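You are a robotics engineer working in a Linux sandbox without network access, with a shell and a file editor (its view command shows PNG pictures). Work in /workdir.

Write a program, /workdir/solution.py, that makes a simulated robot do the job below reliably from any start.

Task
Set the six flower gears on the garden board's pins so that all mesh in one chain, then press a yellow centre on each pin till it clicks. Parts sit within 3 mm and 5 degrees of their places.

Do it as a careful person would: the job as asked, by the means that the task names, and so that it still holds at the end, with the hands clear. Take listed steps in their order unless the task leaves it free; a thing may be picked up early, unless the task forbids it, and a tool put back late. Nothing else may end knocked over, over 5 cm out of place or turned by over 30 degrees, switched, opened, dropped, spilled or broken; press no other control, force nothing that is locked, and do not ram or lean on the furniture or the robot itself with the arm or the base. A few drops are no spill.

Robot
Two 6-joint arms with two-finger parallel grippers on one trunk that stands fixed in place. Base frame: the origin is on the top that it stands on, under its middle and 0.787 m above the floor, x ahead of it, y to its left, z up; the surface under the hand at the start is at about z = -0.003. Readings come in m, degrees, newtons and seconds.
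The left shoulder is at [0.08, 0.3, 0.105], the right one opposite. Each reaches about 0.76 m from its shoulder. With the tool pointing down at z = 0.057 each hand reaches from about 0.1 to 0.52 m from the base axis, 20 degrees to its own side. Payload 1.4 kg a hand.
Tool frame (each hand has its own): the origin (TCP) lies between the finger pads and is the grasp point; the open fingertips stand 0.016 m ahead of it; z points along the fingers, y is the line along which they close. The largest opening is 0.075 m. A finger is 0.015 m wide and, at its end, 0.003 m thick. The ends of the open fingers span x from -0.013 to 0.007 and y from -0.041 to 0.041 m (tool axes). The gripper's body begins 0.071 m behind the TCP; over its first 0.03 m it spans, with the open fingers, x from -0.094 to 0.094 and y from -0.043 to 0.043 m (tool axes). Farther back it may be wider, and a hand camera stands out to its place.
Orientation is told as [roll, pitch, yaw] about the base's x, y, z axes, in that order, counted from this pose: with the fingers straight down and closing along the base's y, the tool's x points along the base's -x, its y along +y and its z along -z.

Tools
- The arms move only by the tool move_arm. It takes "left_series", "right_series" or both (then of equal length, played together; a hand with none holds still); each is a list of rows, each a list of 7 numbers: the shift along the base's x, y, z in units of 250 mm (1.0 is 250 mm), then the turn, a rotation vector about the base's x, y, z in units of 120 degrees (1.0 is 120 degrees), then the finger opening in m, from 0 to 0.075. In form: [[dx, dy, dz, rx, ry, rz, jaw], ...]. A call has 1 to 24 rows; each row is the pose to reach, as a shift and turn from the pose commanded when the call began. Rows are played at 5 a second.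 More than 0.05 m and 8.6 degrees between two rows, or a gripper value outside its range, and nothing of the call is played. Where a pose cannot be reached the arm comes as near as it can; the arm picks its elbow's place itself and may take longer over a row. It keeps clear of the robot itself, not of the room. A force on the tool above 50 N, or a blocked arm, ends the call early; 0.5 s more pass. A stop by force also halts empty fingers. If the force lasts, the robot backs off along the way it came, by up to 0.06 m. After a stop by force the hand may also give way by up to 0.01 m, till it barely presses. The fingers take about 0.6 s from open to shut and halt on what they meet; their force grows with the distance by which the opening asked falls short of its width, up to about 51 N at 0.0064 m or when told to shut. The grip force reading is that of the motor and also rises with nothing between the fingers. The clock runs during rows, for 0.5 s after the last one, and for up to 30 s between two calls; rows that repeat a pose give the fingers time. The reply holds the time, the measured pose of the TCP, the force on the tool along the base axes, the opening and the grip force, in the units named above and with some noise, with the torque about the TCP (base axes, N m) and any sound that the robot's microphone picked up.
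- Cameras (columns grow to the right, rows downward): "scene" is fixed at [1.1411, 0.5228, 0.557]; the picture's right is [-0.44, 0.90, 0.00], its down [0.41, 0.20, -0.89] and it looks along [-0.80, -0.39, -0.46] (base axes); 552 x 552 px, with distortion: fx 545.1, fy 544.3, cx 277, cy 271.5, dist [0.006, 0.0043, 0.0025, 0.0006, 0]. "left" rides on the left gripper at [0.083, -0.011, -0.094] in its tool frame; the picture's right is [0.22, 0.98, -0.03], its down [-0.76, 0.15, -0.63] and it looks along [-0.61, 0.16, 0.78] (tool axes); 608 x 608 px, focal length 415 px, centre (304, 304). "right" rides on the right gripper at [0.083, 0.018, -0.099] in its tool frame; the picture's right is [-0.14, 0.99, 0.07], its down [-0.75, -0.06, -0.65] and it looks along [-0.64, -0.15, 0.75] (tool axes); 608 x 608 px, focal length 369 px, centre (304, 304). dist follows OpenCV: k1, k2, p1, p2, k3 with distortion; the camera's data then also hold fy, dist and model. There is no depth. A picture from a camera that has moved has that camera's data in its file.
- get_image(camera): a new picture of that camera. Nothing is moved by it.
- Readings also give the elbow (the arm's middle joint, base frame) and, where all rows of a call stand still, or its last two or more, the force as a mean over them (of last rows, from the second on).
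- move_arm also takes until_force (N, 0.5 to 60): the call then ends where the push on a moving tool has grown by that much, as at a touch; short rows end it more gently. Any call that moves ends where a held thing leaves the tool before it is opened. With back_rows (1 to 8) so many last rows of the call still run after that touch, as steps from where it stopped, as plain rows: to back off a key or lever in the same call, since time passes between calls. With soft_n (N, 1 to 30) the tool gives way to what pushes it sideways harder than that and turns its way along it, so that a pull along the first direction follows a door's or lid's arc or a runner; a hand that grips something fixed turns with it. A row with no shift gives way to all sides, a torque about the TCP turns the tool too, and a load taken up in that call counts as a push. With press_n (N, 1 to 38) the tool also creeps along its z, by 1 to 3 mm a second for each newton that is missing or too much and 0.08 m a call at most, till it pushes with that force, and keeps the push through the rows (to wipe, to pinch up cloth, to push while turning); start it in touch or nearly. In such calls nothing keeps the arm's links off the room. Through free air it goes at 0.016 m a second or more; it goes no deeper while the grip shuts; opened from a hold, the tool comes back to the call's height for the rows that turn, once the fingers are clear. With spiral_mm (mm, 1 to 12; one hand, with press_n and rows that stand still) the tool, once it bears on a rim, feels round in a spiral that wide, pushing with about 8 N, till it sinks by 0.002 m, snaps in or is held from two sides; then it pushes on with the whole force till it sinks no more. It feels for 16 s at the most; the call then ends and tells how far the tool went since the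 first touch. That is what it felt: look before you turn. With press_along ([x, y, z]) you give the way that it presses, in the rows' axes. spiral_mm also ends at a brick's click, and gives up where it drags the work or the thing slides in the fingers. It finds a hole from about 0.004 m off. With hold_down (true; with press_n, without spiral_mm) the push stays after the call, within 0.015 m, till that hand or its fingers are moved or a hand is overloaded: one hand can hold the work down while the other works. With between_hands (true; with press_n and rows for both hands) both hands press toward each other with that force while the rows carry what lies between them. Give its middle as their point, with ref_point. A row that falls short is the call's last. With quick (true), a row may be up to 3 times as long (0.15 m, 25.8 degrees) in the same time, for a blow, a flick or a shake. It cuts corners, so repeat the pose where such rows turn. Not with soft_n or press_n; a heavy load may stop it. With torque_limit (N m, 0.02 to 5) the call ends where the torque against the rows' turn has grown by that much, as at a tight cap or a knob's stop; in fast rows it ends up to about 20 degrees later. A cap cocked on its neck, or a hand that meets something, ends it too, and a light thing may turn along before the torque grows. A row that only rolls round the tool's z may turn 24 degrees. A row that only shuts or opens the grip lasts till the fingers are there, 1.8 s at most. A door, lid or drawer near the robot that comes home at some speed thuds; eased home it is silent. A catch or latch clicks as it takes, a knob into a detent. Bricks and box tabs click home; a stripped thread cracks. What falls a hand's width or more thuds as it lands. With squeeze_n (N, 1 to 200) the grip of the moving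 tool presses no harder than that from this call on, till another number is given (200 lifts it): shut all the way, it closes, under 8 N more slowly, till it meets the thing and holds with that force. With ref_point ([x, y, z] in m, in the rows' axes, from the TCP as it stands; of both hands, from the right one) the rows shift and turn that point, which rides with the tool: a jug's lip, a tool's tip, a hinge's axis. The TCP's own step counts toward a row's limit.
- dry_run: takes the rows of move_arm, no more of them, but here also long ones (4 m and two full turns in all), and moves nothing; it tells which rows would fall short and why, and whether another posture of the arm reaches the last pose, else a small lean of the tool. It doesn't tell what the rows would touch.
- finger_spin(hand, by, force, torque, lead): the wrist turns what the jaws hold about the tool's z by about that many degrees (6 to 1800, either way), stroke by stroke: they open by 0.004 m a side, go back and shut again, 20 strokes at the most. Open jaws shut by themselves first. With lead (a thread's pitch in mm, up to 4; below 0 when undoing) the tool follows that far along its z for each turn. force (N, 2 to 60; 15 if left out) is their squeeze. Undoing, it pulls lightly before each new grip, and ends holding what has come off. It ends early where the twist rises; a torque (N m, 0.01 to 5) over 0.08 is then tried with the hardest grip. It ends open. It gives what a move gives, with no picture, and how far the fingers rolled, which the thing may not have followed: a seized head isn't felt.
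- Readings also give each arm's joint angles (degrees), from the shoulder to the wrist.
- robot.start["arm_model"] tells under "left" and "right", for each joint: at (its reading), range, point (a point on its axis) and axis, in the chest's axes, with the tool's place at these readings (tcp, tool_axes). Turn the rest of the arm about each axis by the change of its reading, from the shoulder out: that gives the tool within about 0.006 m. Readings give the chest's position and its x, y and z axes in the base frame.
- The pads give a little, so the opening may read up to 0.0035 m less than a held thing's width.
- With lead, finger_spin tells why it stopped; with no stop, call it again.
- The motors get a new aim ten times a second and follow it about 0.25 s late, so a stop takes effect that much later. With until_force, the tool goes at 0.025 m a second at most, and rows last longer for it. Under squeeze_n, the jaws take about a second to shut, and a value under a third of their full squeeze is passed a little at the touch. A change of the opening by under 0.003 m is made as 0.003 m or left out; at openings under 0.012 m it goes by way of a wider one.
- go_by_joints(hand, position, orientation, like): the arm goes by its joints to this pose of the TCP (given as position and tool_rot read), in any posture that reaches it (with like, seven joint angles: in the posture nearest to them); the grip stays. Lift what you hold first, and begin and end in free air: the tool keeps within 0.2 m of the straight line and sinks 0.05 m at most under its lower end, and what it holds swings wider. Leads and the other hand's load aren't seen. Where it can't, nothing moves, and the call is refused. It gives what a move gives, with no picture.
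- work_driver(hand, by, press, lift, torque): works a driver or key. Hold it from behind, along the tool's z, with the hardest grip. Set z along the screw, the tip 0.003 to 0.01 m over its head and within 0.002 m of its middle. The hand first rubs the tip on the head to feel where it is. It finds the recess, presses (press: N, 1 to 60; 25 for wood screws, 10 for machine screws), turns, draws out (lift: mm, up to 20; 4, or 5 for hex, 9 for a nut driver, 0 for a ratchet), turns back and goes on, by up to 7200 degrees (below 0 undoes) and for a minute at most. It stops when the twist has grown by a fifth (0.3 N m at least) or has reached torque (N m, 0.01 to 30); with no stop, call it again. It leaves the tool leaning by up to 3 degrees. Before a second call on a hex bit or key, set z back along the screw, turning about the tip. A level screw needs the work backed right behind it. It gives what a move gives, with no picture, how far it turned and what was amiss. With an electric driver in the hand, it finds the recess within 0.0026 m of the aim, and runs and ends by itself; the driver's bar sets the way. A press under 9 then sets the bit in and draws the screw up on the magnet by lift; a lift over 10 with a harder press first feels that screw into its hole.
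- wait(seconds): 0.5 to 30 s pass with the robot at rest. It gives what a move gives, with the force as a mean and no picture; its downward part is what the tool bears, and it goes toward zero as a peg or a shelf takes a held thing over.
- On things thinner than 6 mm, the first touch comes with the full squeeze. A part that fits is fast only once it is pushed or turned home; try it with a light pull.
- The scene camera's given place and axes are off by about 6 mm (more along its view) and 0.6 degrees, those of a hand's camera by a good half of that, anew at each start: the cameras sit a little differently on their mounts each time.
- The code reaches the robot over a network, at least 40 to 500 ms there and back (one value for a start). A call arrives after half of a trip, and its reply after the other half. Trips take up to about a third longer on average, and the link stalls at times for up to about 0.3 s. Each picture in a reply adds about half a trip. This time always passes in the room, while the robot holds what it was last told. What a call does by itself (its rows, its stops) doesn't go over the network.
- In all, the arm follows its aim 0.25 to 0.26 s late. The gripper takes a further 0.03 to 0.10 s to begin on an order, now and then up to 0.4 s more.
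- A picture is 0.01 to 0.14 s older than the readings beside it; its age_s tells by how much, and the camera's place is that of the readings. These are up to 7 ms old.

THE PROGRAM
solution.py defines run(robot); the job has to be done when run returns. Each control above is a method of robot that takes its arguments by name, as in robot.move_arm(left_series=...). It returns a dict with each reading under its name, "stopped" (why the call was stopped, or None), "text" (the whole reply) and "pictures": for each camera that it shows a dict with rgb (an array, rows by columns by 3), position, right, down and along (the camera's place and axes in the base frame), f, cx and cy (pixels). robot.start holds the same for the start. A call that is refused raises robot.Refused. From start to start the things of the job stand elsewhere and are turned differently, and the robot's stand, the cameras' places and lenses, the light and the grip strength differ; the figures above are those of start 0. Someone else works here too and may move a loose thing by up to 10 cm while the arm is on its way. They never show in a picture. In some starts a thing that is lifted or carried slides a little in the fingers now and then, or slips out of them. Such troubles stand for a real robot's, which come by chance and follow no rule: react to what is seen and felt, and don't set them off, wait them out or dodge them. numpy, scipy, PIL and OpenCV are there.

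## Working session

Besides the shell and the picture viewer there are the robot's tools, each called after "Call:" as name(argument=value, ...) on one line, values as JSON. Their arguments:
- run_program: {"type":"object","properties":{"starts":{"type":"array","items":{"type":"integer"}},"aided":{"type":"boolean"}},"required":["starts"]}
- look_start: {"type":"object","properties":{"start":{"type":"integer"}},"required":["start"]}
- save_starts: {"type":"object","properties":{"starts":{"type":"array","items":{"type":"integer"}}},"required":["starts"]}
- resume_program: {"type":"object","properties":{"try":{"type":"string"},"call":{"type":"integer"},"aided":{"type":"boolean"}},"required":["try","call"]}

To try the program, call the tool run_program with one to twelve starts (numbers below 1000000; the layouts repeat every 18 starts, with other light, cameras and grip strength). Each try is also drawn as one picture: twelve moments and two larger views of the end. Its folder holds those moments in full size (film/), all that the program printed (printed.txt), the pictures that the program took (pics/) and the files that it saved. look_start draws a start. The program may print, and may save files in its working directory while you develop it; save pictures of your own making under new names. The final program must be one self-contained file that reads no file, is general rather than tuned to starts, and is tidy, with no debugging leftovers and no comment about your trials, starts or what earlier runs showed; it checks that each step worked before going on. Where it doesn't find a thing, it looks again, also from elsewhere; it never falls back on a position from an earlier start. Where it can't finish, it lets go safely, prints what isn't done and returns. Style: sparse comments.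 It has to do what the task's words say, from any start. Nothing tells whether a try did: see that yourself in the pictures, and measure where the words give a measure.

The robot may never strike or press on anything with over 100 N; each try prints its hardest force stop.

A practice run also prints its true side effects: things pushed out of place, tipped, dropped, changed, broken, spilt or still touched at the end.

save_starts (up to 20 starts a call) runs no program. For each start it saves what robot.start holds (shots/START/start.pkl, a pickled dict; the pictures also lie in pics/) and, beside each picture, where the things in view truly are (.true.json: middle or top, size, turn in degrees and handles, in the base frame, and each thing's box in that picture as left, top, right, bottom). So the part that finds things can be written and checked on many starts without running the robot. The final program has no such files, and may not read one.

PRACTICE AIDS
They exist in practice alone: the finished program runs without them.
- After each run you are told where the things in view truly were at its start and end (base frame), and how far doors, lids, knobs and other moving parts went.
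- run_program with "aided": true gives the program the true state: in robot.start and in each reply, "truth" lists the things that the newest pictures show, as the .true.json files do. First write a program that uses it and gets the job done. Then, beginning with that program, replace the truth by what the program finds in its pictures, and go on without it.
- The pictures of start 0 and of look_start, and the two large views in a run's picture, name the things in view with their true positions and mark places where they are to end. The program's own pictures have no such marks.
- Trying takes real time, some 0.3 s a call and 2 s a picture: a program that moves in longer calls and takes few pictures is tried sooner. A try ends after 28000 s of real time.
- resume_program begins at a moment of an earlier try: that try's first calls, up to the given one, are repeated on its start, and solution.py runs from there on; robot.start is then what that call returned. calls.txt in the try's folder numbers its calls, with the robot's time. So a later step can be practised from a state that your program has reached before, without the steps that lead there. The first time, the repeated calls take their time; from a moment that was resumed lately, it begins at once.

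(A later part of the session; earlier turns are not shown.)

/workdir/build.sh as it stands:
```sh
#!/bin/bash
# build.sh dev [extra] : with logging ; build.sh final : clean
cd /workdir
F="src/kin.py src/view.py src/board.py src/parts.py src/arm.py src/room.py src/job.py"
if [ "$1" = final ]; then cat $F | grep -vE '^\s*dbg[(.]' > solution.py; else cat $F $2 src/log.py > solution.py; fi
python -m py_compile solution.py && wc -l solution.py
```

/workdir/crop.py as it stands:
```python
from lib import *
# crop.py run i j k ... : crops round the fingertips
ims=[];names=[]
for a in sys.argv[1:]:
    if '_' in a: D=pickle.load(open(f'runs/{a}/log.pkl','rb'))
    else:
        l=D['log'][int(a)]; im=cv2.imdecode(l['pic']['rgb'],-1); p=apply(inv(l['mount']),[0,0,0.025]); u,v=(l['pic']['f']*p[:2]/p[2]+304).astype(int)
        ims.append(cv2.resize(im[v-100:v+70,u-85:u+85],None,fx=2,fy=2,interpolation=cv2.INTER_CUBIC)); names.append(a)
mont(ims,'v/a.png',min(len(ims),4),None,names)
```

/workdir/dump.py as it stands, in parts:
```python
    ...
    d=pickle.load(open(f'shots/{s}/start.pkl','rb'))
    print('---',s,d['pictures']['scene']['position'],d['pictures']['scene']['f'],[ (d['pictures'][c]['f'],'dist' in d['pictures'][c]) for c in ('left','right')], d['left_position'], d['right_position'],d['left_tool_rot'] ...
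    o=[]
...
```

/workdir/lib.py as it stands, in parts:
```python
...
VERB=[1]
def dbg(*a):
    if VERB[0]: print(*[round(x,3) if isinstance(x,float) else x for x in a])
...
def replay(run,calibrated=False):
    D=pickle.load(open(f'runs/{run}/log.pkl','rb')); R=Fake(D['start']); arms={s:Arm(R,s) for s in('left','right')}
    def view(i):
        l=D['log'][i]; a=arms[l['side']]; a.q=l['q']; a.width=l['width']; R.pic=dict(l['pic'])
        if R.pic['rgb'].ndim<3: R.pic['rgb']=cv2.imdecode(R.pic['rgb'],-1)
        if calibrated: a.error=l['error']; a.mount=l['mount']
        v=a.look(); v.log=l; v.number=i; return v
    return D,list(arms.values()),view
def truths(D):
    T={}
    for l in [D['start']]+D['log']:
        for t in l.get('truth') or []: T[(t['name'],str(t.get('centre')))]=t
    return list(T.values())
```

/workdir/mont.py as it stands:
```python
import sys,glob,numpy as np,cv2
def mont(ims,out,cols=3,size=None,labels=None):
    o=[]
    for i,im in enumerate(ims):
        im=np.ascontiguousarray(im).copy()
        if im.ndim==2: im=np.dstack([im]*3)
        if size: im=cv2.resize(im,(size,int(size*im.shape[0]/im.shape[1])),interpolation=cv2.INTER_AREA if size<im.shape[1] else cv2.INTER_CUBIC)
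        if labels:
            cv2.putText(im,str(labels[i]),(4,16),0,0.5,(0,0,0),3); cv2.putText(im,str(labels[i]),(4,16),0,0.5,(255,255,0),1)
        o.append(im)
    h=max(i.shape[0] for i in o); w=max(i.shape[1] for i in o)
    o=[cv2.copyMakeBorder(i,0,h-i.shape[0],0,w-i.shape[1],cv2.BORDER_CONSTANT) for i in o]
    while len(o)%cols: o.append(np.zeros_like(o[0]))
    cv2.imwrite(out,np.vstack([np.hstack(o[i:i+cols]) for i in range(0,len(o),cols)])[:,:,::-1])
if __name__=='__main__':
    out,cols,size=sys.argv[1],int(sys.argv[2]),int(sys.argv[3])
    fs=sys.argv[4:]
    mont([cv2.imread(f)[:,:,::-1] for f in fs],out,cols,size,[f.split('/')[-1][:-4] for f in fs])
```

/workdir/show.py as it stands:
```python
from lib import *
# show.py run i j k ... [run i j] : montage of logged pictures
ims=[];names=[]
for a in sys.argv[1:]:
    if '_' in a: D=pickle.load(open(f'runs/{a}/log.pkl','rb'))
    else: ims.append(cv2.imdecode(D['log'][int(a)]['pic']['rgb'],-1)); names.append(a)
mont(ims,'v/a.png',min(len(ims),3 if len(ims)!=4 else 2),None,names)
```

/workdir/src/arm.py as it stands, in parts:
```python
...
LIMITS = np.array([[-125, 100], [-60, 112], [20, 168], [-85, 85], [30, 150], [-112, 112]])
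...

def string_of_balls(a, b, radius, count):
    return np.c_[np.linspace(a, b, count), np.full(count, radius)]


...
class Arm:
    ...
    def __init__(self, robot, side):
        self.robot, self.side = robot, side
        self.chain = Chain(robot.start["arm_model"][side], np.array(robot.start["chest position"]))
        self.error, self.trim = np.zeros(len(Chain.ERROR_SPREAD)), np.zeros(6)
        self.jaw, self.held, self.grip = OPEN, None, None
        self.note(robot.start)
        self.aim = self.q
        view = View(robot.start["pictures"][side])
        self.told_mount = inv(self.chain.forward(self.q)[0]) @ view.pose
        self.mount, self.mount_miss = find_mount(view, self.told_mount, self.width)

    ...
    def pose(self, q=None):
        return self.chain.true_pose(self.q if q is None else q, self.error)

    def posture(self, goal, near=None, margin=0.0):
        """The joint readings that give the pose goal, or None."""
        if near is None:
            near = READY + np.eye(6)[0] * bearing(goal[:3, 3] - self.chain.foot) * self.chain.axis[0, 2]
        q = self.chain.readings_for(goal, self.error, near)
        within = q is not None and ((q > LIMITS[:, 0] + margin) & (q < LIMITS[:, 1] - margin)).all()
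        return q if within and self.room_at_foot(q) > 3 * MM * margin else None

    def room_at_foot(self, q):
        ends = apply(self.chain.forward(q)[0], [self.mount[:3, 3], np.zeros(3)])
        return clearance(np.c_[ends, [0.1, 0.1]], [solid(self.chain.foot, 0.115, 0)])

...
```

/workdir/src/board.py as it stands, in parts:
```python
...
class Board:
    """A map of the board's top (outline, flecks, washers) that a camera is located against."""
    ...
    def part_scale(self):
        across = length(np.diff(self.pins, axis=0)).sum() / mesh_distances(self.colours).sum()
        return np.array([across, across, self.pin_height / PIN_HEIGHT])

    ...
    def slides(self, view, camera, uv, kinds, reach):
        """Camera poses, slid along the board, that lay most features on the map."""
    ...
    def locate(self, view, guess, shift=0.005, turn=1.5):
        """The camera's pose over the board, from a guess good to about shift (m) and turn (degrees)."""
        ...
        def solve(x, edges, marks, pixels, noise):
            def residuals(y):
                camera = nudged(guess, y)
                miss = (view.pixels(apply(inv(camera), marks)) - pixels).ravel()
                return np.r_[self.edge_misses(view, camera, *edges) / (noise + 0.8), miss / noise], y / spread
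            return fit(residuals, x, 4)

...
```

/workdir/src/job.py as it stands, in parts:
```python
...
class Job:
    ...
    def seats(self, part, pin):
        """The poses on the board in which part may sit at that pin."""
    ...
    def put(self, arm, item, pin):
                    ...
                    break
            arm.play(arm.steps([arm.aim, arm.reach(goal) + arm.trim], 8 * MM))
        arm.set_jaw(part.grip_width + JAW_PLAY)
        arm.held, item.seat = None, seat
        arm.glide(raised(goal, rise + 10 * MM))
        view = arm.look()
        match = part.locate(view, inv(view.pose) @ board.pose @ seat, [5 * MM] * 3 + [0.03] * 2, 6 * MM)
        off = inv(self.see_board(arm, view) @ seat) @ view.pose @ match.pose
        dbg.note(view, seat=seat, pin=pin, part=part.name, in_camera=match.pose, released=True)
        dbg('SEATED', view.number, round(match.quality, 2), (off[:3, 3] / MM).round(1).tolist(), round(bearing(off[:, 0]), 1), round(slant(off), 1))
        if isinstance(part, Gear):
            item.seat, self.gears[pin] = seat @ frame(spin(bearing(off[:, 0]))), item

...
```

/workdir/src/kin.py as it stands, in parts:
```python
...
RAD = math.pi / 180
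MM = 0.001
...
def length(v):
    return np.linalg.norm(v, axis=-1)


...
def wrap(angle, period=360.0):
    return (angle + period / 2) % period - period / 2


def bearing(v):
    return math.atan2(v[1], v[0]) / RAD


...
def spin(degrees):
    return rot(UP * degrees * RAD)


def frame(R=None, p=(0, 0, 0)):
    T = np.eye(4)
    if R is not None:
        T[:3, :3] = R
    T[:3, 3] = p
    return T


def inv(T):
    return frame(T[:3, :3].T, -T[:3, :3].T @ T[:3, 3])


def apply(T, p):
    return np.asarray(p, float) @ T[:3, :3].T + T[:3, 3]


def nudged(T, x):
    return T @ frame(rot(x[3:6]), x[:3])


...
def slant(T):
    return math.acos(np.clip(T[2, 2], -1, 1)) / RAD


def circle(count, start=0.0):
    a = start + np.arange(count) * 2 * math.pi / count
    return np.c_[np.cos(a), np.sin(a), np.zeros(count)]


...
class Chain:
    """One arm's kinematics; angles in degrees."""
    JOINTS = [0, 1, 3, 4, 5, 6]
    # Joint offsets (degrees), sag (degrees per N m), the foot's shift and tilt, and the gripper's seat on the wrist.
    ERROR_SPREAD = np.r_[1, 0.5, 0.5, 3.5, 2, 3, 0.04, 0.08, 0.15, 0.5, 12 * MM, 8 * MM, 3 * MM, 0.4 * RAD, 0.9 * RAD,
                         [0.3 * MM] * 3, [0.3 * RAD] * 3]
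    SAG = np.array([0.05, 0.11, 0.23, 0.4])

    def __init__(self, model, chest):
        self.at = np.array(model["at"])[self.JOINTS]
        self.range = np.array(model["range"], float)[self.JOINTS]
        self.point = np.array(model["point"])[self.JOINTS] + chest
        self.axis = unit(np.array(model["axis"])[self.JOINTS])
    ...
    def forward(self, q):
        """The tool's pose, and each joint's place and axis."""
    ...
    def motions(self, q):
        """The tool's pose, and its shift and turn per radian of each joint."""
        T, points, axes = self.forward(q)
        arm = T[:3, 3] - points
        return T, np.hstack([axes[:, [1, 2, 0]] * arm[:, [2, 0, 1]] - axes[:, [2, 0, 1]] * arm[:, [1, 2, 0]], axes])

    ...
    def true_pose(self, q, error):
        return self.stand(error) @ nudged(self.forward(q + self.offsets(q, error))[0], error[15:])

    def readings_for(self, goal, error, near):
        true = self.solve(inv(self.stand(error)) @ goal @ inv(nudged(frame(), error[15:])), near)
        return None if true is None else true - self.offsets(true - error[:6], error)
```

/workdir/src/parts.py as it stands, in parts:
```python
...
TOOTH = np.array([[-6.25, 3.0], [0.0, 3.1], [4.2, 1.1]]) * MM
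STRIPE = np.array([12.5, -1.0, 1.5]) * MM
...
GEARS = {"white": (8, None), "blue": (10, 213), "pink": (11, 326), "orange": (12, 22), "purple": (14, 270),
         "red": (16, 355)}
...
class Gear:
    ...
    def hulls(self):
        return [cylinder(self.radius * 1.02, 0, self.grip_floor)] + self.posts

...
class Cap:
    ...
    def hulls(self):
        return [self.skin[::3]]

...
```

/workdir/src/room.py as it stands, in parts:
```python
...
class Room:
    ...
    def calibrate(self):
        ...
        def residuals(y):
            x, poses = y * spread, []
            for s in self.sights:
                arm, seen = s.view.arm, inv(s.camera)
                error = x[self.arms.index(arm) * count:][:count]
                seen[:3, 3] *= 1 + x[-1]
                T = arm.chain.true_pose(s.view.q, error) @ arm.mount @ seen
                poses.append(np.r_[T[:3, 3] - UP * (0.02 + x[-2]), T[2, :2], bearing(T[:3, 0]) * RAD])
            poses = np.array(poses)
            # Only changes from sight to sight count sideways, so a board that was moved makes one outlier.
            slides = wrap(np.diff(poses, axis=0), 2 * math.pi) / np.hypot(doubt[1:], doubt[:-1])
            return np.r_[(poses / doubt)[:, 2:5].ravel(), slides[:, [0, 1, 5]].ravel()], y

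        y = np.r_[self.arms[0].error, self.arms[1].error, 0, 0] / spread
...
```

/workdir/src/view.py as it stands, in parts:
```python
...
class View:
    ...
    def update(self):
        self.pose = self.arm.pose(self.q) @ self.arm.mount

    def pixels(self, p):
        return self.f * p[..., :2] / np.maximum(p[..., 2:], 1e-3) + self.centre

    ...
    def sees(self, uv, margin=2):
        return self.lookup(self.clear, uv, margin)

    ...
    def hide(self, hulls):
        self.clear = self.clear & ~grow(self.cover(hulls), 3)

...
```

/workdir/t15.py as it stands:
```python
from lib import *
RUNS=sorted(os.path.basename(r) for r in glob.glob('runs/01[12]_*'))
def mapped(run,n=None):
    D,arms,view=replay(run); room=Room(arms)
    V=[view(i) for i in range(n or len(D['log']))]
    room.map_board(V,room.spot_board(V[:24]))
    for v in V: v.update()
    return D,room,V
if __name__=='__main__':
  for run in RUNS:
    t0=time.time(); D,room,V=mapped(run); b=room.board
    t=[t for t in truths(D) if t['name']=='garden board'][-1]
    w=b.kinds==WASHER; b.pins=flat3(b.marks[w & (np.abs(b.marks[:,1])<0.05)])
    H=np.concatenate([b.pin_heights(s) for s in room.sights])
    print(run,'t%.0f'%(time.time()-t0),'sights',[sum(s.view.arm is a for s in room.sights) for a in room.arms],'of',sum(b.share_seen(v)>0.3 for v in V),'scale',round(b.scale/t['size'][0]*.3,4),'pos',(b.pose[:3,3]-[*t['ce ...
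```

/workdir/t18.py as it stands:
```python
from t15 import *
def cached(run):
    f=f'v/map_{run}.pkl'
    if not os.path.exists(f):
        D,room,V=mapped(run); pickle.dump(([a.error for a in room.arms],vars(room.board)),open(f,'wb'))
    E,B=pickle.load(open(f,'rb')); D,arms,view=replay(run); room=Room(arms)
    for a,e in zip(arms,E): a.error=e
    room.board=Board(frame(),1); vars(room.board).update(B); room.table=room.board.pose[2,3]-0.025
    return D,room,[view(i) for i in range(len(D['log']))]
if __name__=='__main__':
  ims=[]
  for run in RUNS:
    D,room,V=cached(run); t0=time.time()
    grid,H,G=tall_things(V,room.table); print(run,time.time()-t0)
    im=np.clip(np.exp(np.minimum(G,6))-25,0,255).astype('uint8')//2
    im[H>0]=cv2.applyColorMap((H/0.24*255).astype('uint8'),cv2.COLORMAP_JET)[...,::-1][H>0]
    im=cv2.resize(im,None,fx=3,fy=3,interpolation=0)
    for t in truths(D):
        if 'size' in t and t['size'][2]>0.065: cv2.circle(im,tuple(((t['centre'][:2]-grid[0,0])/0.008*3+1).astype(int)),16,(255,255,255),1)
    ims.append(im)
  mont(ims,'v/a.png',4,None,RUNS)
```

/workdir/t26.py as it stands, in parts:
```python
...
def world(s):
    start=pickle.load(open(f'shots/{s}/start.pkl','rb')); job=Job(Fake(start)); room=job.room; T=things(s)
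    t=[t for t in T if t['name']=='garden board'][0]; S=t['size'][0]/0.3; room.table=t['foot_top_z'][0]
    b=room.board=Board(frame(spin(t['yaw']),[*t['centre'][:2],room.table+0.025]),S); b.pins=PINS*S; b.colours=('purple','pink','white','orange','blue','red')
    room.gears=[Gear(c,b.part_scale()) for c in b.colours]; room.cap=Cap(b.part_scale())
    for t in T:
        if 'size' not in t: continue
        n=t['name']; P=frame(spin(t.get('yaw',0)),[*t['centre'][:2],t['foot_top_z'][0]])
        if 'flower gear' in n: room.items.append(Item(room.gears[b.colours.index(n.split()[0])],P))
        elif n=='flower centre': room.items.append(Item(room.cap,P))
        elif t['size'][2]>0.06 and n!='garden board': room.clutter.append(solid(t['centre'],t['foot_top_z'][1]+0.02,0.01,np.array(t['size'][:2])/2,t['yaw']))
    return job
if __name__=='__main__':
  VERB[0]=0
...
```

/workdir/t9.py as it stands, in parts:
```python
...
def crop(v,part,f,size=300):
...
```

View /workdir/v/a.png

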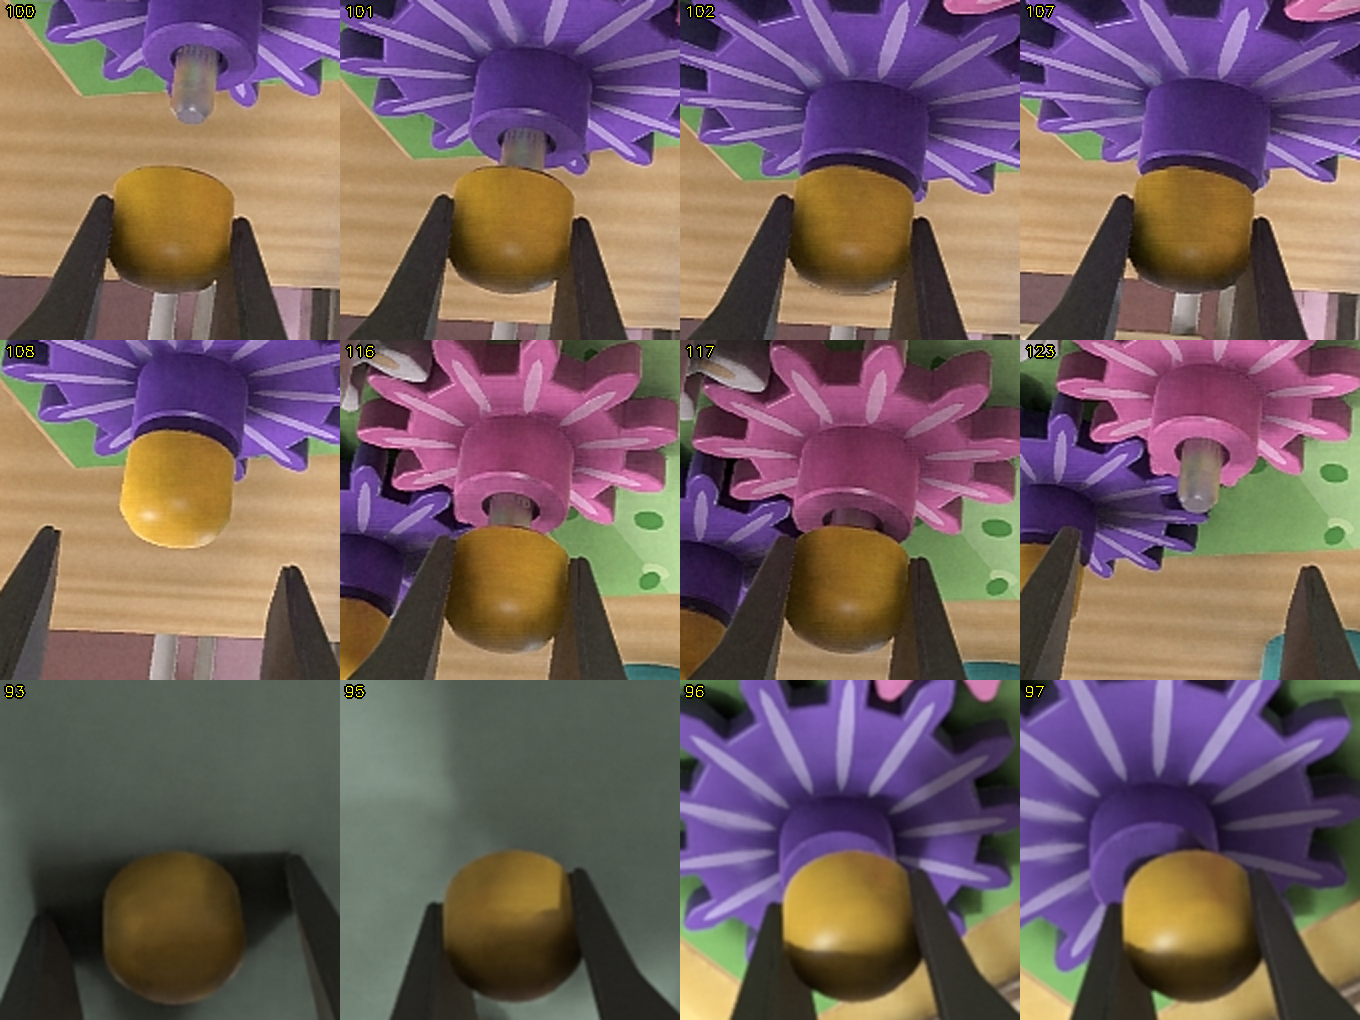

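```bash
cd /workdir && cat > t29.py <<'E'
from lib import *
D,arms,view=replay('016_start0'); A={a.side:a for a in arms}; X=[];Y=[]
for m in D['moves']:
    if 226<=m['call']<=236 or 258<=m['call']<=268:
        T,J=A[m['side']].chain.motions(m['q']); tau=J@m['load']; d=m['aim']-m['q']; X.append(d*RAD);Y.append(tau); print(d,tau,m['load'][3:])
X=np.array(X);Y=np.array(Y); print([np.polyfit(X[:,j],Y[:,j],1).round(2).tolist() for j in range(6)])
D,arms,view=replay('016_start4')
o=[]
for i,l in enumerate(D['log']):
    if 'camera' in l:
        a=arms[l['side']=='right']; P=a.chain.true_pose(l['q'],l['error'])@l['mount']@inv(l['camera']); o.append('%s%d:%.1f/%d'%(l['side'][0],l['pin'],wrap(bearing(P[:,0])-79,180),l['q'][5]))
print(' '.join(o))
E
python t29.py;  grep -E '^[0-9]+ [0-9]+ ' runs/016_start4/dbg.txt | sed -n '/plan red/,/yellow/p' | grep -E 'board|OFF|SEAT' | cut -c1-200| cut -d' ' -f3-
```

```text
[-0.02 -0.28  0.77  0.21 -0.11  0.05] [ 0.07 -0.73 -0.85 -0.53 -0.04 -0.02] [ 0.01  0.04 -0.03]
[ 0.    0.18  1.93 -0.91 -0.07  0.06] [-0.61 -2.96 -2.06 -0.65  0.14 -0.06] [ 0.    0.04 -0.02]
[ 0.01  1.46  1.53 -0.89 -0.14  0.04] [-0.05 -3.18 -1.96 -0.39  0.03 -0.01] [0.08 0.05 0.01]
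[-0.03  2.24  2.13 -1.87 -0.09  0.08] [ 0.33 -5.56 -2.94 -0.18 -0.13  0.05] [0.06 0.09 0.01]
[-0.02  3.72  2.48 -2.89 -0.15  0.08] [ 0.12 -6.82 -3.54 -0.18 -0.1   0.02] [ 0.04  0.1  -0.02]
[-0.12  5.03  2.89 -3.11 -0.09  0.04] [-0.31 -7.2  -3.3   0.22  0.08 -0.01] [0.1  0.09 0.02]
[-0.09 -0.36  0.68  0.52 -0.05  0.04] [ 0.28 -0.27 -0.6  -0.49 -0.09  0.01] [ 0.01  0.   -0.01]
[-0.01  0.19  1.02  0.14 -0.09  0.1 ] [ 0.14 -1.93 -1.47 -0.45 -0.06  0.  ] [ 0.02  0.03 -0.01]
[-0.01  1.47  0.87 -0.08 -0.03  0.07] [ 0.12 -3.18 -2.21 -0.54 -0.04 -0.03] [ 0.03  0.   -0.03]
[-0.1   2.15  1.84 -1.42 -0.14 -0.02] [ 0.25 -4.37 -2.5  -0.17 -0.1  -0.01] [ 0.05  0.04 -0.03]
[-0.02  3.53  2.54 -2.81 -0.07  0.02] [-0.62 -6.55 -3.47 -0.02  0.16 -0.01] [0.02 0.01 0.03]
[ 0.    5.36  2.42 -3.51  0.01  0.01] [-0.29 -7.74 -3.63  0.4   0.02  0.01] [0.01 0.02 0.01]
[[-103.86, -0.11], [-70.79, -1.66], [-70.51, -0.21], [-11.39, -0.52], [29.35, 0.03], [6.68, -0.01]]
l0:0.2/-5 l0:0.4/-5 l0:0.5/-5 l0:0.6/-5 l0:0.5/-5 l0:0.4/-5 r1:0.1/10 r1:0.0/11 r1:0.1/11 r1:0.1/11 r1:0.1/11 r2:0.1/-39 r2:-0.1/-40 r2:-0.1/-39 r2:-0.0/-39 r2:0.1/-39 l3:0.3/-46 l3:0.4/-46 l3:0.6/-46 l3:0.5/-46 l3:0.3/-46 l4:0.2/-28 l4:0.4/-28 l4:0.3/-28 l4:0.4/-28 l4:0.5/-28 r5:0.1/8 r5:-0.1/9 r5:-0.1/9 r5:-0.1/9 r5:-0.2/9 r0:0.3/2 r0:-0.1/1
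board 6 6 [0.05, 0.05, 0.09] [-0.7, 3.2, -1.1] 0.1
OFF [-3.3, 2.6, 47.6] 0.1 0.4 [-0.2, 0.7, 0.5]
board 6 7 [0.05, 0.05, 0.09] [-0.9, -0.6, -0.7] 0.1
OFF [-0.8, -0.8, 35.7] 0.1 0.1 [-0.6, -0.1, 0.0]
board 6 7 [0.04, 0.04, 0.08] [-0.1, 0.1, -1.0] 0.1
OFF [-0.4, -0.4, 18.5] 0.1 0.4 [0.5, -0.4, 0.5]
board 6 6 [0.04, 0.04, 0.07] [-0.3, -0.0, -1.4] 0.2
OFF [-0.9, -0.3, -0.6] 0.1 0.2 [1.2, 0.3, 7.2]
board 7 7 [0.05, 0.05, 0.09] [-0.5, -0.3, -0.1] 0.1
SEATED 90 0.84 [-0.9, -0.3, -1.0] 0.3 0.2
```

```bash
cd /workdir && python - <<'E'
from lib import *
D,arms,view=replay('016_start4'); A={a.side:a for a in arms}
for l in D['log'][-4:]:
    a=A[l['side']]; P=a.chain.forward(l['q'])[0]@a.told_mount; print((np.array(l['pic']['position'])-P[:3,3])*1000,l['q'],l['pic']['age_s'])
for m in D['moves'][-3:]: print(m['aim'],m['q'],m['reply']['right_joint angles'],m['reply']['right_position'],a.chain.forward(m['aim'])[0][:3,3].round(4).tolist())
for i,l in enumerate(D['log']):
    if 'camera' in l and l['side']=='right':
        P=a.chain.true_pose(l['q'],l['error'])@l['mount']@inv(l['camera']); print(l['pin'],P[:3,3]*1000,end=' ')
print(a.chain.range)
E
python show.py 016_start4 96 97
```

```text
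[0.09 0.26 0.1 ] [  6.17  -2.44 131.15  40.1   88.75   3.3 ] 0.041
[ 0.22 -0.05 -0.14] [  6.22  -4.42 127.93  46.    88.82   3.36] 0.028
[0.28 0.02 0.32] [53.92 48.95 42.45 75.71 88.26  2.46] 0.038
[0.17 0.12 0.3 ] [53.37 55.11 33.64 78.09 87.85  1.53] 0.031
[  6.05  -4.79 127.31  46.29  88.86   3.39] [  6.22  -4.42 127.93  46.    88.82   3.36] [6.2, -4.4, 0.0, 128.0, 45.9, 88.8, 3.3] [0.2956, -0.2682, 0.0388] [0.2984, -0.2687, 0.0428]
[53.64 51.1  38.69 77.91 87.77  2.05] [53.92 48.95 42.45 75.71 88.26  2.46] [53.9, 49.0, 0.0, 42.3, 75.8, 88.3, 2.5] [0.3349, 0.089, 0.0885] [0.3373, 0.0901, 0.0878]
[53.27 55.41 33.42 78.85 87.87  1.39] [53.37 55.11 33.64 78.09 87.85  1.53] [53.4, 55.1, 0.0, 33.6, 78.2, 87.8, 1.5] [0.3477, 0.0993, 0.0776] [0.3469, 0.0965, 0.076]
1 [271.76 -28.21  19.55] 1 [270.97 -28.7   19.65] 1 [271.16 -28.97  19.38] 1 [271.17 -28.98  18.71] 1 [270.9  -29.14  19.22] 2 [270.53 -29.74  18.48] 2 [271.34 -30.75  18.76] 2 [271.11 -31.13  18.77] 2 [270.53 -30.67  18.2 ] 2 [270.43 -30.71  19.48] 5 [271.41 -30.86  18.53] 5 [272.04 -32.01  18.87] 5 [271.97 -31.93  18.72] 5 [272.11 -31.92  18.74] 5 [272.46 -32.81  19.27] 0 [282.91 -25.56  18.56] 0 [290.03 -25.26  19.29] [[-148.  173.]
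 [ -88.  118.]
 [   2.  175.]
 [ -88.   88.]
 [   2.  178.]
 [-118.  118.]]
```

View /workdir/runs/016_start4/film.png

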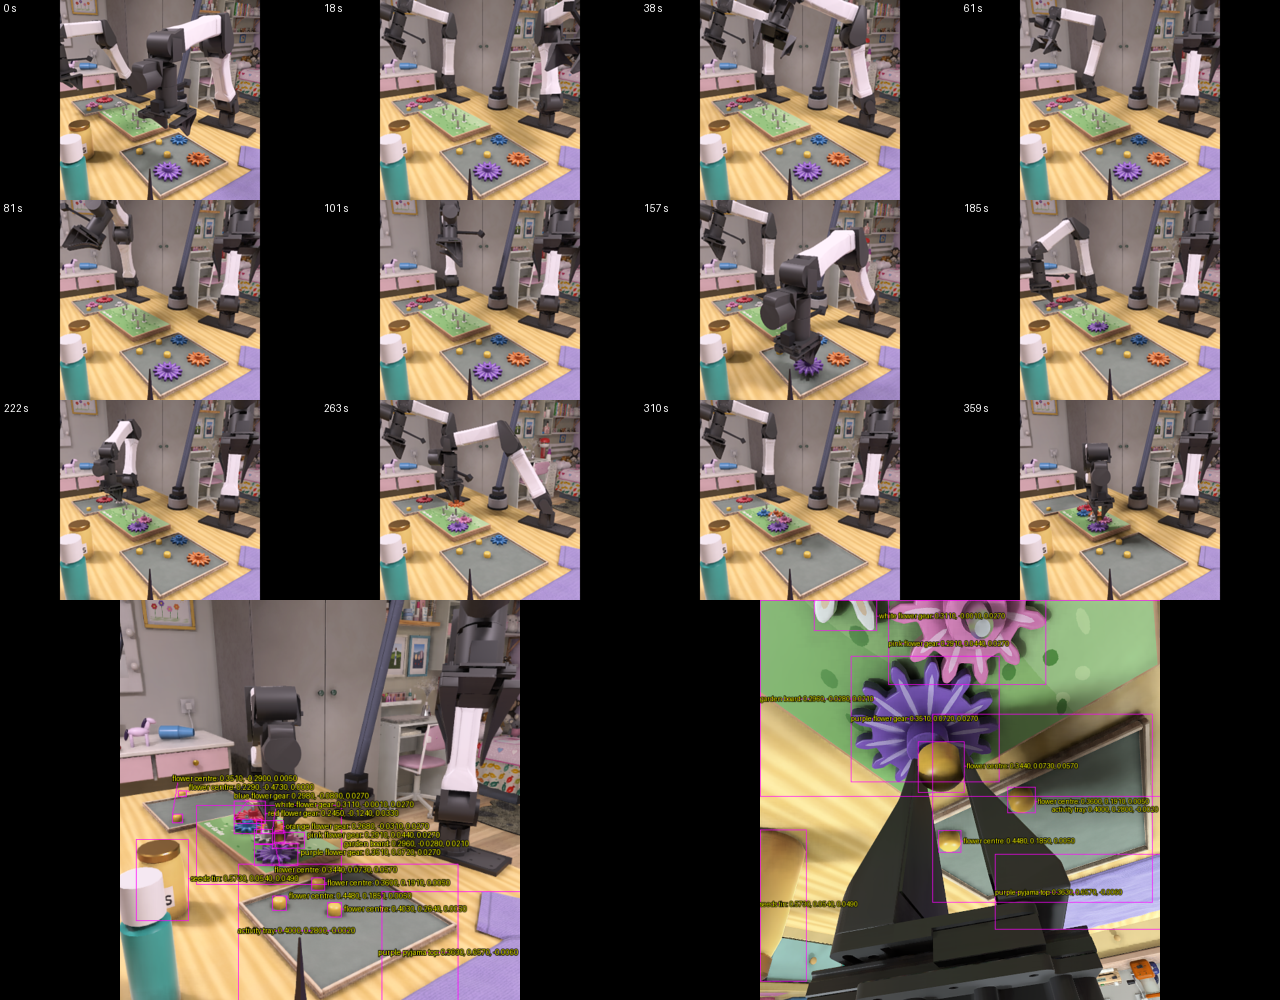

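```bash
cd /workdir && cat > t30.py <<'E'
from lib import *
for r in sys.argv[1:]:
    D,arms,view=replay(r); A={a.side:a for a in arms}; print(r); last=None
    for i,l in enumerate(D['log']):
        if 'camera' in l:
            a=A[l['side']]; P=a.chain.true_pose(l['q'],l['error'])@l['mount']@inv(l['camera']); t=[t for t in l['truth'] if t['name']=='garden board']
            if not t: continue
            e=(P[:2,3]-t[0]['centre'][:2])*1000; a.error=l['error']
            if last is None or length(e-last)>2.5: print('  ',i,l['side'][0],l['pin'],e.round(1),l['q'].round(0)); last=e
    for a in arms: print('  ',a.error[:10],a.error[10:13]*1000,a.error[13:15]/RAD)
E
python t30.py 013_start4 015_start4 016_start4 016_start0
```

```text
013_start4
   35 l 0 [-22.6  -2.7] [39. 31. 74. 73. 88. -6.]
   50 r 1 [-24.8  -1.1] [58. 40. 67. 66. 88. 11.]
   [ 0.22  0.06 -0.1   2.9   0.93  3.57 -0.   -0.    0.05  0.35] [-5.56 -2.08  1.01] [ 0.18 -1.14]
   [-0.16  0.3   0.13  6.03  0.54 -4.45 -0.    0.03  0.07  0.31] [ 5.56  2.08 -1.  ] [-0.33 -1.39]
015_start4
   35 l 0 [-22.5  -2.7] [39. 31. 75. 72. 88. -6.]
   46 r 1 [-24.5  -0.6] [58. 40. 57. 76. 88. 11.]
   [ 0.23  0.09 -0.12  2.95  0.99  3.61 -0.   -0.    0.07  0.52] [-5.42 -2.52  0.8 ] [ 0.09 -1.23]
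   [-0.15  0.39  0.16  6.    0.63 -4.44 -0.    0.04  0.07  0.26] [ 5.42  2.52 -0.8 ] [-0.2  -1.44]
016_start4
   35 l 0 [-23.   -2.4] [39. 31. 74. 72. 88. -6.]
   46 r 1 [-24.2  -0.2] [58. 40. 58. 75. 88. 11.]
   57 r 2 [-24.7  -2.8] [ 57.  29.  77.  67.  88. -40.]
   68 l 3 [-21.9  -1. ] [ 63.  32.  76.  68.  88. -47.]
   76 l 4 [-23.5  -3.2] [ 60.  47.  44.  80.  86. -28.]
   96 r 0 [-13.1   2.4] [54. 49. 42. 76. 88.  2.]
   97 r 0 [-6.   2.7] [53. 55. 34. 78. 88.  2.]
   [ 0.23  0.03 -0.12  2.94  0.92  3.54 -0.01 -0.01  0.07  0.51] [-5.31 -2.03  0.75] [ 0.16 -1.13]
   [-0.13  0.37  0.18  5.92  0.58 -4.35 -0.01  0.04  0.07  0.2 ] [ 5.31  2.03 -0.72] [-0.31 -1.4 ]
016_start0
   37 r 0 [4.6 0.4] [32. 46. 52. 48. 85. -7.]
   38 r 0 [ 6.3 -1.5] [32. 46. 54. 46. 85. -6.]
   60 l 2 [6.5 1. ] [ 34.  43.  55.  69. 105.  45.]
   73 r 3 [ 6.7 -1.5] [ 41.  48.  47.  62.  69. -36.]
   [ 0.27 -0.   -0.24 -2.01  1.    1.05 -0.   -0.01  0.    0.2 ] [-0.57 -0.87  0.3 ] [-0.14 -0.61]
   [ 0.23  0.03 -0.18 -1.6   1.69  2.34  0.    0.    0.04  0.76] [ 0.57  0.87 -0.2 ] [-0.06 -0.97]
```

```bash
cd /workdir && python - <<'E'
from lib import *
D,arms,view=replay('016_start4')
print([ (round(m['reply']['time']),m['reply']['chest position'][0]) for m in D['moves'][::12]+D['moves'][-3:]]); print(D['moves'][-1]['reply']['chest axes'], [k for k in D['moves'][-1]['reply']])
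fs=sorted(glob.glob('runs/016_start4/film/*')); print([os.path.basename(f) for f in fs])
ims=[cv2.imread(f)[:,:,::-1] for f in fs if f.endswith('png')][:12]; print(ims[0].shape)
h=ims[0].shape[0]
mont([cv2.resize(im[int(h*.38):int(h*.75),int(h*.55):],None,fx=1.3,fy=1.3) for im in ims],'v/a.png',4)
E
```

```text
[(2, 0.0001), (40, 0.0001), (81, 0.0001), (151, 0.0001), (182, 0.0001), (216, 0.0001), (249, 0.0001), (284, 0.0001), (318, 0.0001), (349, 0.0001), (351, 0.0001), (356, 0.0001), (358, 0.0001)]
[[1.0, 0.0, 0.0], [0.0, 1.0, 0.0], [0.0, 0.0, 1.0]] ['stopped', 'text', 'time', 'left_position', 'left_tool_rot', 'left_contact_force', 'left_wrist_torque', 'left_width', 'left_gripper_force', 'left_joint angles', 'left_elbow', 'right_position', 'right_tool_rot', 'right_contact_force', 'right_wrist_torque', 'right_width', 'right_gripper_force', 'right_joint angles', 'right_elbow', "right joints allow a turn about the tool's z of", 'chest position', 'chest axes']
['00_0s.png', '01_18s.png', '02_38s.png', '03_61s.png', '04_81s.png', '05_101s.png', '06_157s.png', '07_185s.png', '08_222s.png', '09_263s.png', '10_310s.png', '11_359s.png']
(400, 640, 3)
```

View /workdir/v/a.png

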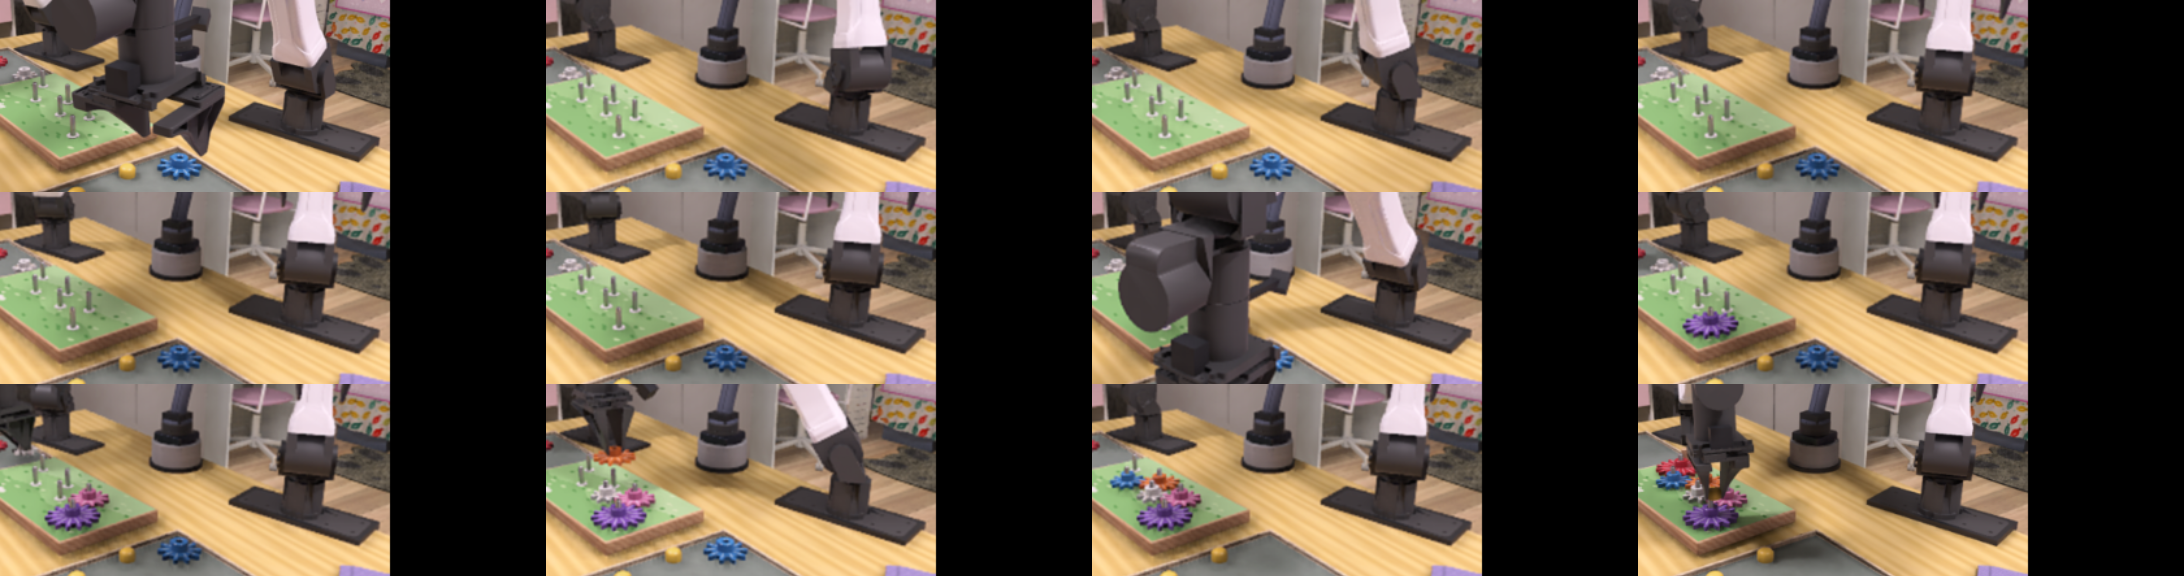

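```bash
cd /workdir && cat > t31.py <<'E'
from t18 import *
VERB[0]=0
for run in RUNS+['016_start0','016_start4']:
    if run in RUNS:
        D,room,V=cached(run); arms=room.arms; P=room.board.pose
    else:
        D,arms,view=replay(run)
        for l in D['log']:
            arms[l['side']=='right'].error=l['error']
        l=[l for l in D['log'] if 'camera' in l][0]; a=arms[l['side']=='right']; P=a.pose(l['q'])@l['mount']@inv(l['camera'])
    t=[t for t in truths(D) if t['name']=='garden board'][0]
    sh=np.array([*t['centre'][:2],t['foot_top_z'][1]-t['size'][2]*33/58])-P[:3,3]
    print(run,(sh*1000).round(),[(((a.pose(a.aim)-a.chain.forward(a.aim)[0])[:3,3]+sh)*1000).round().tolist() for a in arms],[((a.error[10:13]+sh)*1000).round().tolist() for a in arms])
for l in D['log']:
    if 'camera' in l and l['side']=='right' and l['pin'] in(0,1):
        a=arms[1]; T=frame(spin(79),[.296,-.028,P[2,3]+sh[2]])@frame(spin(0 if abs(wrap(bearing(P[:,0])-79))<90 else 180))@l['camera']@inv(l['mount']); print(l['q'],a.chain.solve(T,l['q']))
E
python t31.py
```

```text
011_start1 [ 2. -3.  4.] [[-3.0, 1.0, 5.0], [2.0, -1.0, 5.0]] [[10.0, -1.0, 4.0], [-6.0, -6.0, 4.0]]
011_start8 [0. 0. 4.] [[-2.0, 2.0, 5.0], [-3.0, 1.0, 6.0]] [[0.0, 1.0, 5.0], [0.0, -1.0, 3.0]]
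012_start19 [ 3. -5.  0.] [[-2.0, -2.0, 2.0], [1.0, -0.0, 2.0]] [[12.0, -3.0, -1.0], [-6.0, -7.0, 1.0]]
012_start22 [22.  2. -3.] [[-0.0, -1.0, 3.0], [-4.0, -1.0, 2.0]] [[16.0, 0.0, -2.0], [28.0, 5.0, -4.0]]
012_start23 [-2.  2.  3.] [[0.0, 0.0, 3.0], [-5.0, -1.0, 2.0]] [[-10.0, 5.0, 4.0], [5.0, 0.0, 2.0]]
012_start26 [ 2. -1.  0.] [[0.0, -0.0, 2.0], [-0.0, 0.0, 2.0]] [[3.0, -1.0, 1.0], [2.0, -1.0, 0.0]]
012_start29 [-6.  1.  1.] [[1.0, -0.0, 1.0], [-1.0, 1.0, 1.0]] [[-7.0, -0.0, 1.0], [-5.0, 2.0, 1.0]]
012_start33 [-11.   8.   3.] [[-0.0, 7.0, -1.0], [-6.0, 0.0, 2.0]] [[-6.0, 7.0, 3.0], [-16.0, 10.0, 4.0]]
016_start0 [-5. -0.  1.] [[1.0, -1.0, 0.0], [-1.0, -1.0, 1.0]] [[-5.0, -1.0, 1.0], [-4.0, 0.0, 1.0]]
016_start4 [23.  2. -4.] [[1.0, -1.0, 2.0], [-3.0, -1.0, 2.0]] [[18.0, 0.0, -4.0], [28.0, 4.0, -5.0]]
[57.67 39.73 57.85 75.42 88.   11.  ] [55.44 45.71 49.99 84.68 90.17  4.48]
[57.85 40.36 59.55 73.89 87.58 11.4 ] [55.51 46.18 51.9  82.95 89.71  4.74]
[57.85 40.25 62.92 70.34 87.64 11.4 ] [55.51 45.97 55.44 79.4  89.78  4.74]
[57.93 40.11 67.07 66.03 87.7  11.47] [55.51 45.58 59.87 75.1  89.8   4.73]
[57.76 39.37 58.73 74.79 87.55 11.29] [55.52 45.17 51.03 83.8  89.75  4.74]
[53.92 48.95 42.45 75.71 88.26  2.46] [52.55 54.63 34.24 85.97 89.86 -3.13]
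[53.37 55.11 33.64 78.09 87.85  1.53] [52.62 60.39 26.09 88.32 89.22 -3.76]
```

```bash
cd /workdir && python - <<'E'
s=open('src/arm.py').read()
old=s[s.index("        q = self.chain.readings_for(goal, self.error, near)\n"):s.index("    def room_at_foot")]
s=s.replace(old,'''        q = self.chain.readings_for(goal, self.error, near)
        if within_limits(q, margin) and self.room_at_foot(q) > 3 * MM * margin:
            return q if within_limits(self.chain.solve(goal, q), margin) else None
        return None

''')
s=s.replace('''def string_of_balls(''','''def within_limits(q, margin):
    return q is not None and ((q > LIMITS[:, 0] + margin) & (q < LIMITS[:, 1] - margin)).all()


def string_of_balls(''')
s=s.replace("        self.aim = self.q\n        view","        self.aim = self.first = self.q\n        view")
open('src/arm.py','w').write(s)
s=open('src/room.py').read()
s=s.replace('''            return np.r_[(poses / doubt)[:, 2:5].ravel(), slides[:, [0, 1, 5]].ravel()], y
''','''            # In its first posture a tool lies within a few millimetres of where it is read.
            firsts = [(arm.chain.true_pose(arm.first, x[k * count:][:count]) - arm.chain.forward(arm.first)[0])[:3, 3]
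                      for k, arm in enumerate(self.arms)]
            return np.r_[(poses / doubt)[:, 2:5].ravel(), slides[:, [0, 1, 5]].ravel()], np.r_[y, np.ravel(firsts) / 0.004]
''')
open('src/room.py','w').write(s)
s=open('src/kin.py').read()
s=s.replace("12 * MM, 8 * MM, 3 * MM, 0.4","16 * MM, 8 * MM, 4 * MM, 0.4")
open('src/kin.py','w').write(s)
E
cat > t32.py <<'E'
import lib
from lib import *
from scipy.optimize import least_squares
VERB[0]=0
def collect(runs):
    O=[]
    for r in runs:
        D,arms,view=replay(r,True); b=Board(frame(),1); vars(b).update(D['board']); seats={}
        for i,l in enumerate(D['log']):
            if l.get('released') and 'gear' in l['part']: seats[l['part'].split()[0]]=l['seat']
            if 'camera' in l and (l.get('released') or i%3==0):
                v=view(i)
                if l['held']:
                    h=Cap(b.part_scale()) if 'cen' in l['held'] else Gear(l['held'].split()[0],b.part_scale()); v.hide([apply(inv(l['mount'])@l['grip'],x) for x in h.hulls()])
                for c,seat in seats.items():
                    g=Gear(c,b.part_scale()); G=inv(l['camera'])@seat
                    if v.sees(v.pixels(apply(G,circle(12)*g.radius))).mean()<0.8: continue
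                    m=g.locate(v,G,[5*MM]*3+[.05]*2,4*MM)
                    if m and m.quality>.55: O.append(Record(c=c,scale=b.part_scale(),m=m,G=G,v=Record(f=v.f,centre=v.centre),off=inv(G)@m.pose))
    return O
def report(O):
    for c in GEARS:
        o=[x for x in O if x.c==c]
        if o: print(c,len(o),'q %.2f'%np.mean([x.m.quality for x in o]),'depth %.2f+-%.2f'%(lambda d:(d.mean(),d.std()))(np.array([length(x.m.pose[:3,3])-length(x.G[:3,3]) for x in o])*1000),'xy %.2f z %.2f tilt %.2f'%(np.mean([length(x.off[:2,3]) for x in o])*1000,np.mean([x.off[2,3] for x in o])*1000,np.mean([slant(x.off) for x in o])),np.mean([x.m.debug[3] for x in o],0))
if __name__=='__main__':
  for it in range(2):
    O=collect(sys.argv[1:]); report(O)
    p0=np.r_[TOOTH.ravel(),STRIPE,lib.HUB_RADIUS,lib.BORE_RADIUS,lib.HUB_TOP,lib.DISC,0]/MM
    def setp(p): TOOTH[:]=p[:6].reshape(3,2)*MM; STRIPE[:]=p[6:9]*MM; lib.HUB_RADIUS,lib.BORE_RADIUS,lib.HUB_TOP,lib.DISC=p[9:13]*MM
    def res(o,E,x,dz):
        idx,edge,n,_=o.m.debug; P=nudged(o.m.pose,x); off=inv(o.G)@P
        return np.r_[((View.pixels(o.v,apply(P,E[idx]))-edge)*n).sum(1)/0.5,off[:2,3]/(.1*MM),(off[2,3]-dz*MM)/(.1*MM),off[:2,2]/0.002]
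    H=np.eye(len(p0))/0.3**2; H[2,2]=1e6; g=np.zeros(len(p0))
    for o in O:
        setp(p0); E=Gear(o.c,o.scale).edge; r=res(o,E,np.zeros(6),0); w=1/np.sqrt(1+(r/2)**2); w[-5:]=1
        A=np.array([res(o,E,d,0)-r for d in np.eye(6)*1e-6]).T/1e-6*w[:,None]; B=[]
        for d in np.eye(len(p0))*.01: setp(p0+d); B.append((res(o,Gear(o.c,o.scale).edge,np.zeros(6),d[-1])-r)/.01*w)
        B=np.array(B).T; B-=A@np.linalg.pinv(A)@B; H+=B.T@B; g-=B.T@(r*w)
    p=p0+np.linalg.solve(H,g); print(p); setp(p)
  report(collect(sys.argv[1:]))
E
python t32.py 016_start0 016_start4
```

```text
white 11 q 0.78 depth 2.10+-0.57 xy 1.34 z -1.62 tilt 0.43 [-0.35  0.37 -0.13  0.08  0.22]
blue 2 q 0.85 depth 1.98+-0.00 xy 1.06 z -1.70 tilt 0.44 [-0.02  0.24 -0.12  0.37  0.55]
pink 12 q 0.68 depth 1.68+-0.80 xy 1.30 z -1.05 tilt 0.17 [-0.17  0.21 -0.2  -0.05  0.12]
orange 3 q 0.78 depth 2.13+-0.62 xy 1.68 z -1.35 tilt 0.20 [-0.    0.34 -0.24  0.27  0.33]
purple 11 q 0.71 depth 1.63+-0.49 xy 1.41 z -0.85 tilt 0.13 [-0.08  0.23 -0.34 -0.22  0.16]
red 2 q 0.85 depth 1.04+-0.30 xy 0.81 z -0.81 tilt 0.17 [-0.17  0.11 -0.05  0.14  0.44]
[-6.3   3.01 -0.    3.14  3.96  1.1  12.27 -1.28  1.35 10.92  4.33 20.33  7.5   0.45]
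white 11 q 0.80 depth -0.38+-0.49 xy 0.46 z 0.40 tilt 0.34 [-0.16  0.18  0.05 -0.    0.14]
blue 2 q 0.86 depth -0.38+-0.01 xy 0.31 z 0.36 tilt 0.34 [0.14 0.06 0.   0.32 0.44]
pink 12 q 0.72 depth -0.31+-0.46 xy 0.33 z 0.50 tilt 0.16 [ 0.    0.06  0.04 -0.09  0.03]
orange 3 q 0.80 depth 0.22+-0.49 xy 0.70 z 0.23 tilt 0.20 [ 0.15  0.2  -0.03  0.27  0.23]
purple 11 q 0.74 depth -0.02+-0.41 xy 0.48 z 0.41 tilt 0.13 [ 0.07  0.1  -0.08 -0.25  0.09]
red 2 q 0.87 depth -0.15+-0.26 xy 0.54 z 0.32 tilt 0.15 [0.07 0.   0.16 0.16 0.32]
[-6.25  3.02 -0.    3.2   4.01  1.11 12.22 -1.29  1.33 10.94  4.37 20.16  7.36  0.58]
white 11 q 0.81 depth -0.58+-0.51 xy 0.49 z 0.61 tilt 0.31 [-0.14  0.09  0.1  -0.01  0.11]
blue 2 q 0.87 depth -0.48+-0.04 xy 0.31 z 0.50 tilt 0.32 [ 0.17 -0.02  0.03  0.28  0.39]
pink 12 q 0.72 depth -0.42+-0.43 xy 0.32 z 0.65 tilt 0.15 [ 0.03 -0.01  0.12 -0.09 -0.03]
orange 3 q 0.81 depth 0.14+-0.57 xy 0.71 z 0.35 tilt 0.21 [ 0.16  0.13 -0.01  0.25  0.17]
purple 11 q 0.75 depth -0.05+-0.43 xy 0.50 z 0.51 tilt 0.13 [ 0.09  0.04  0.03 -0.28  0.07]
red 2 q 0.87 depth -0.22+-0.22 xy 0.54 z 0.42 tilt 0.14 [ 0.11 -0.07  0.17  0.12  0.34]
```

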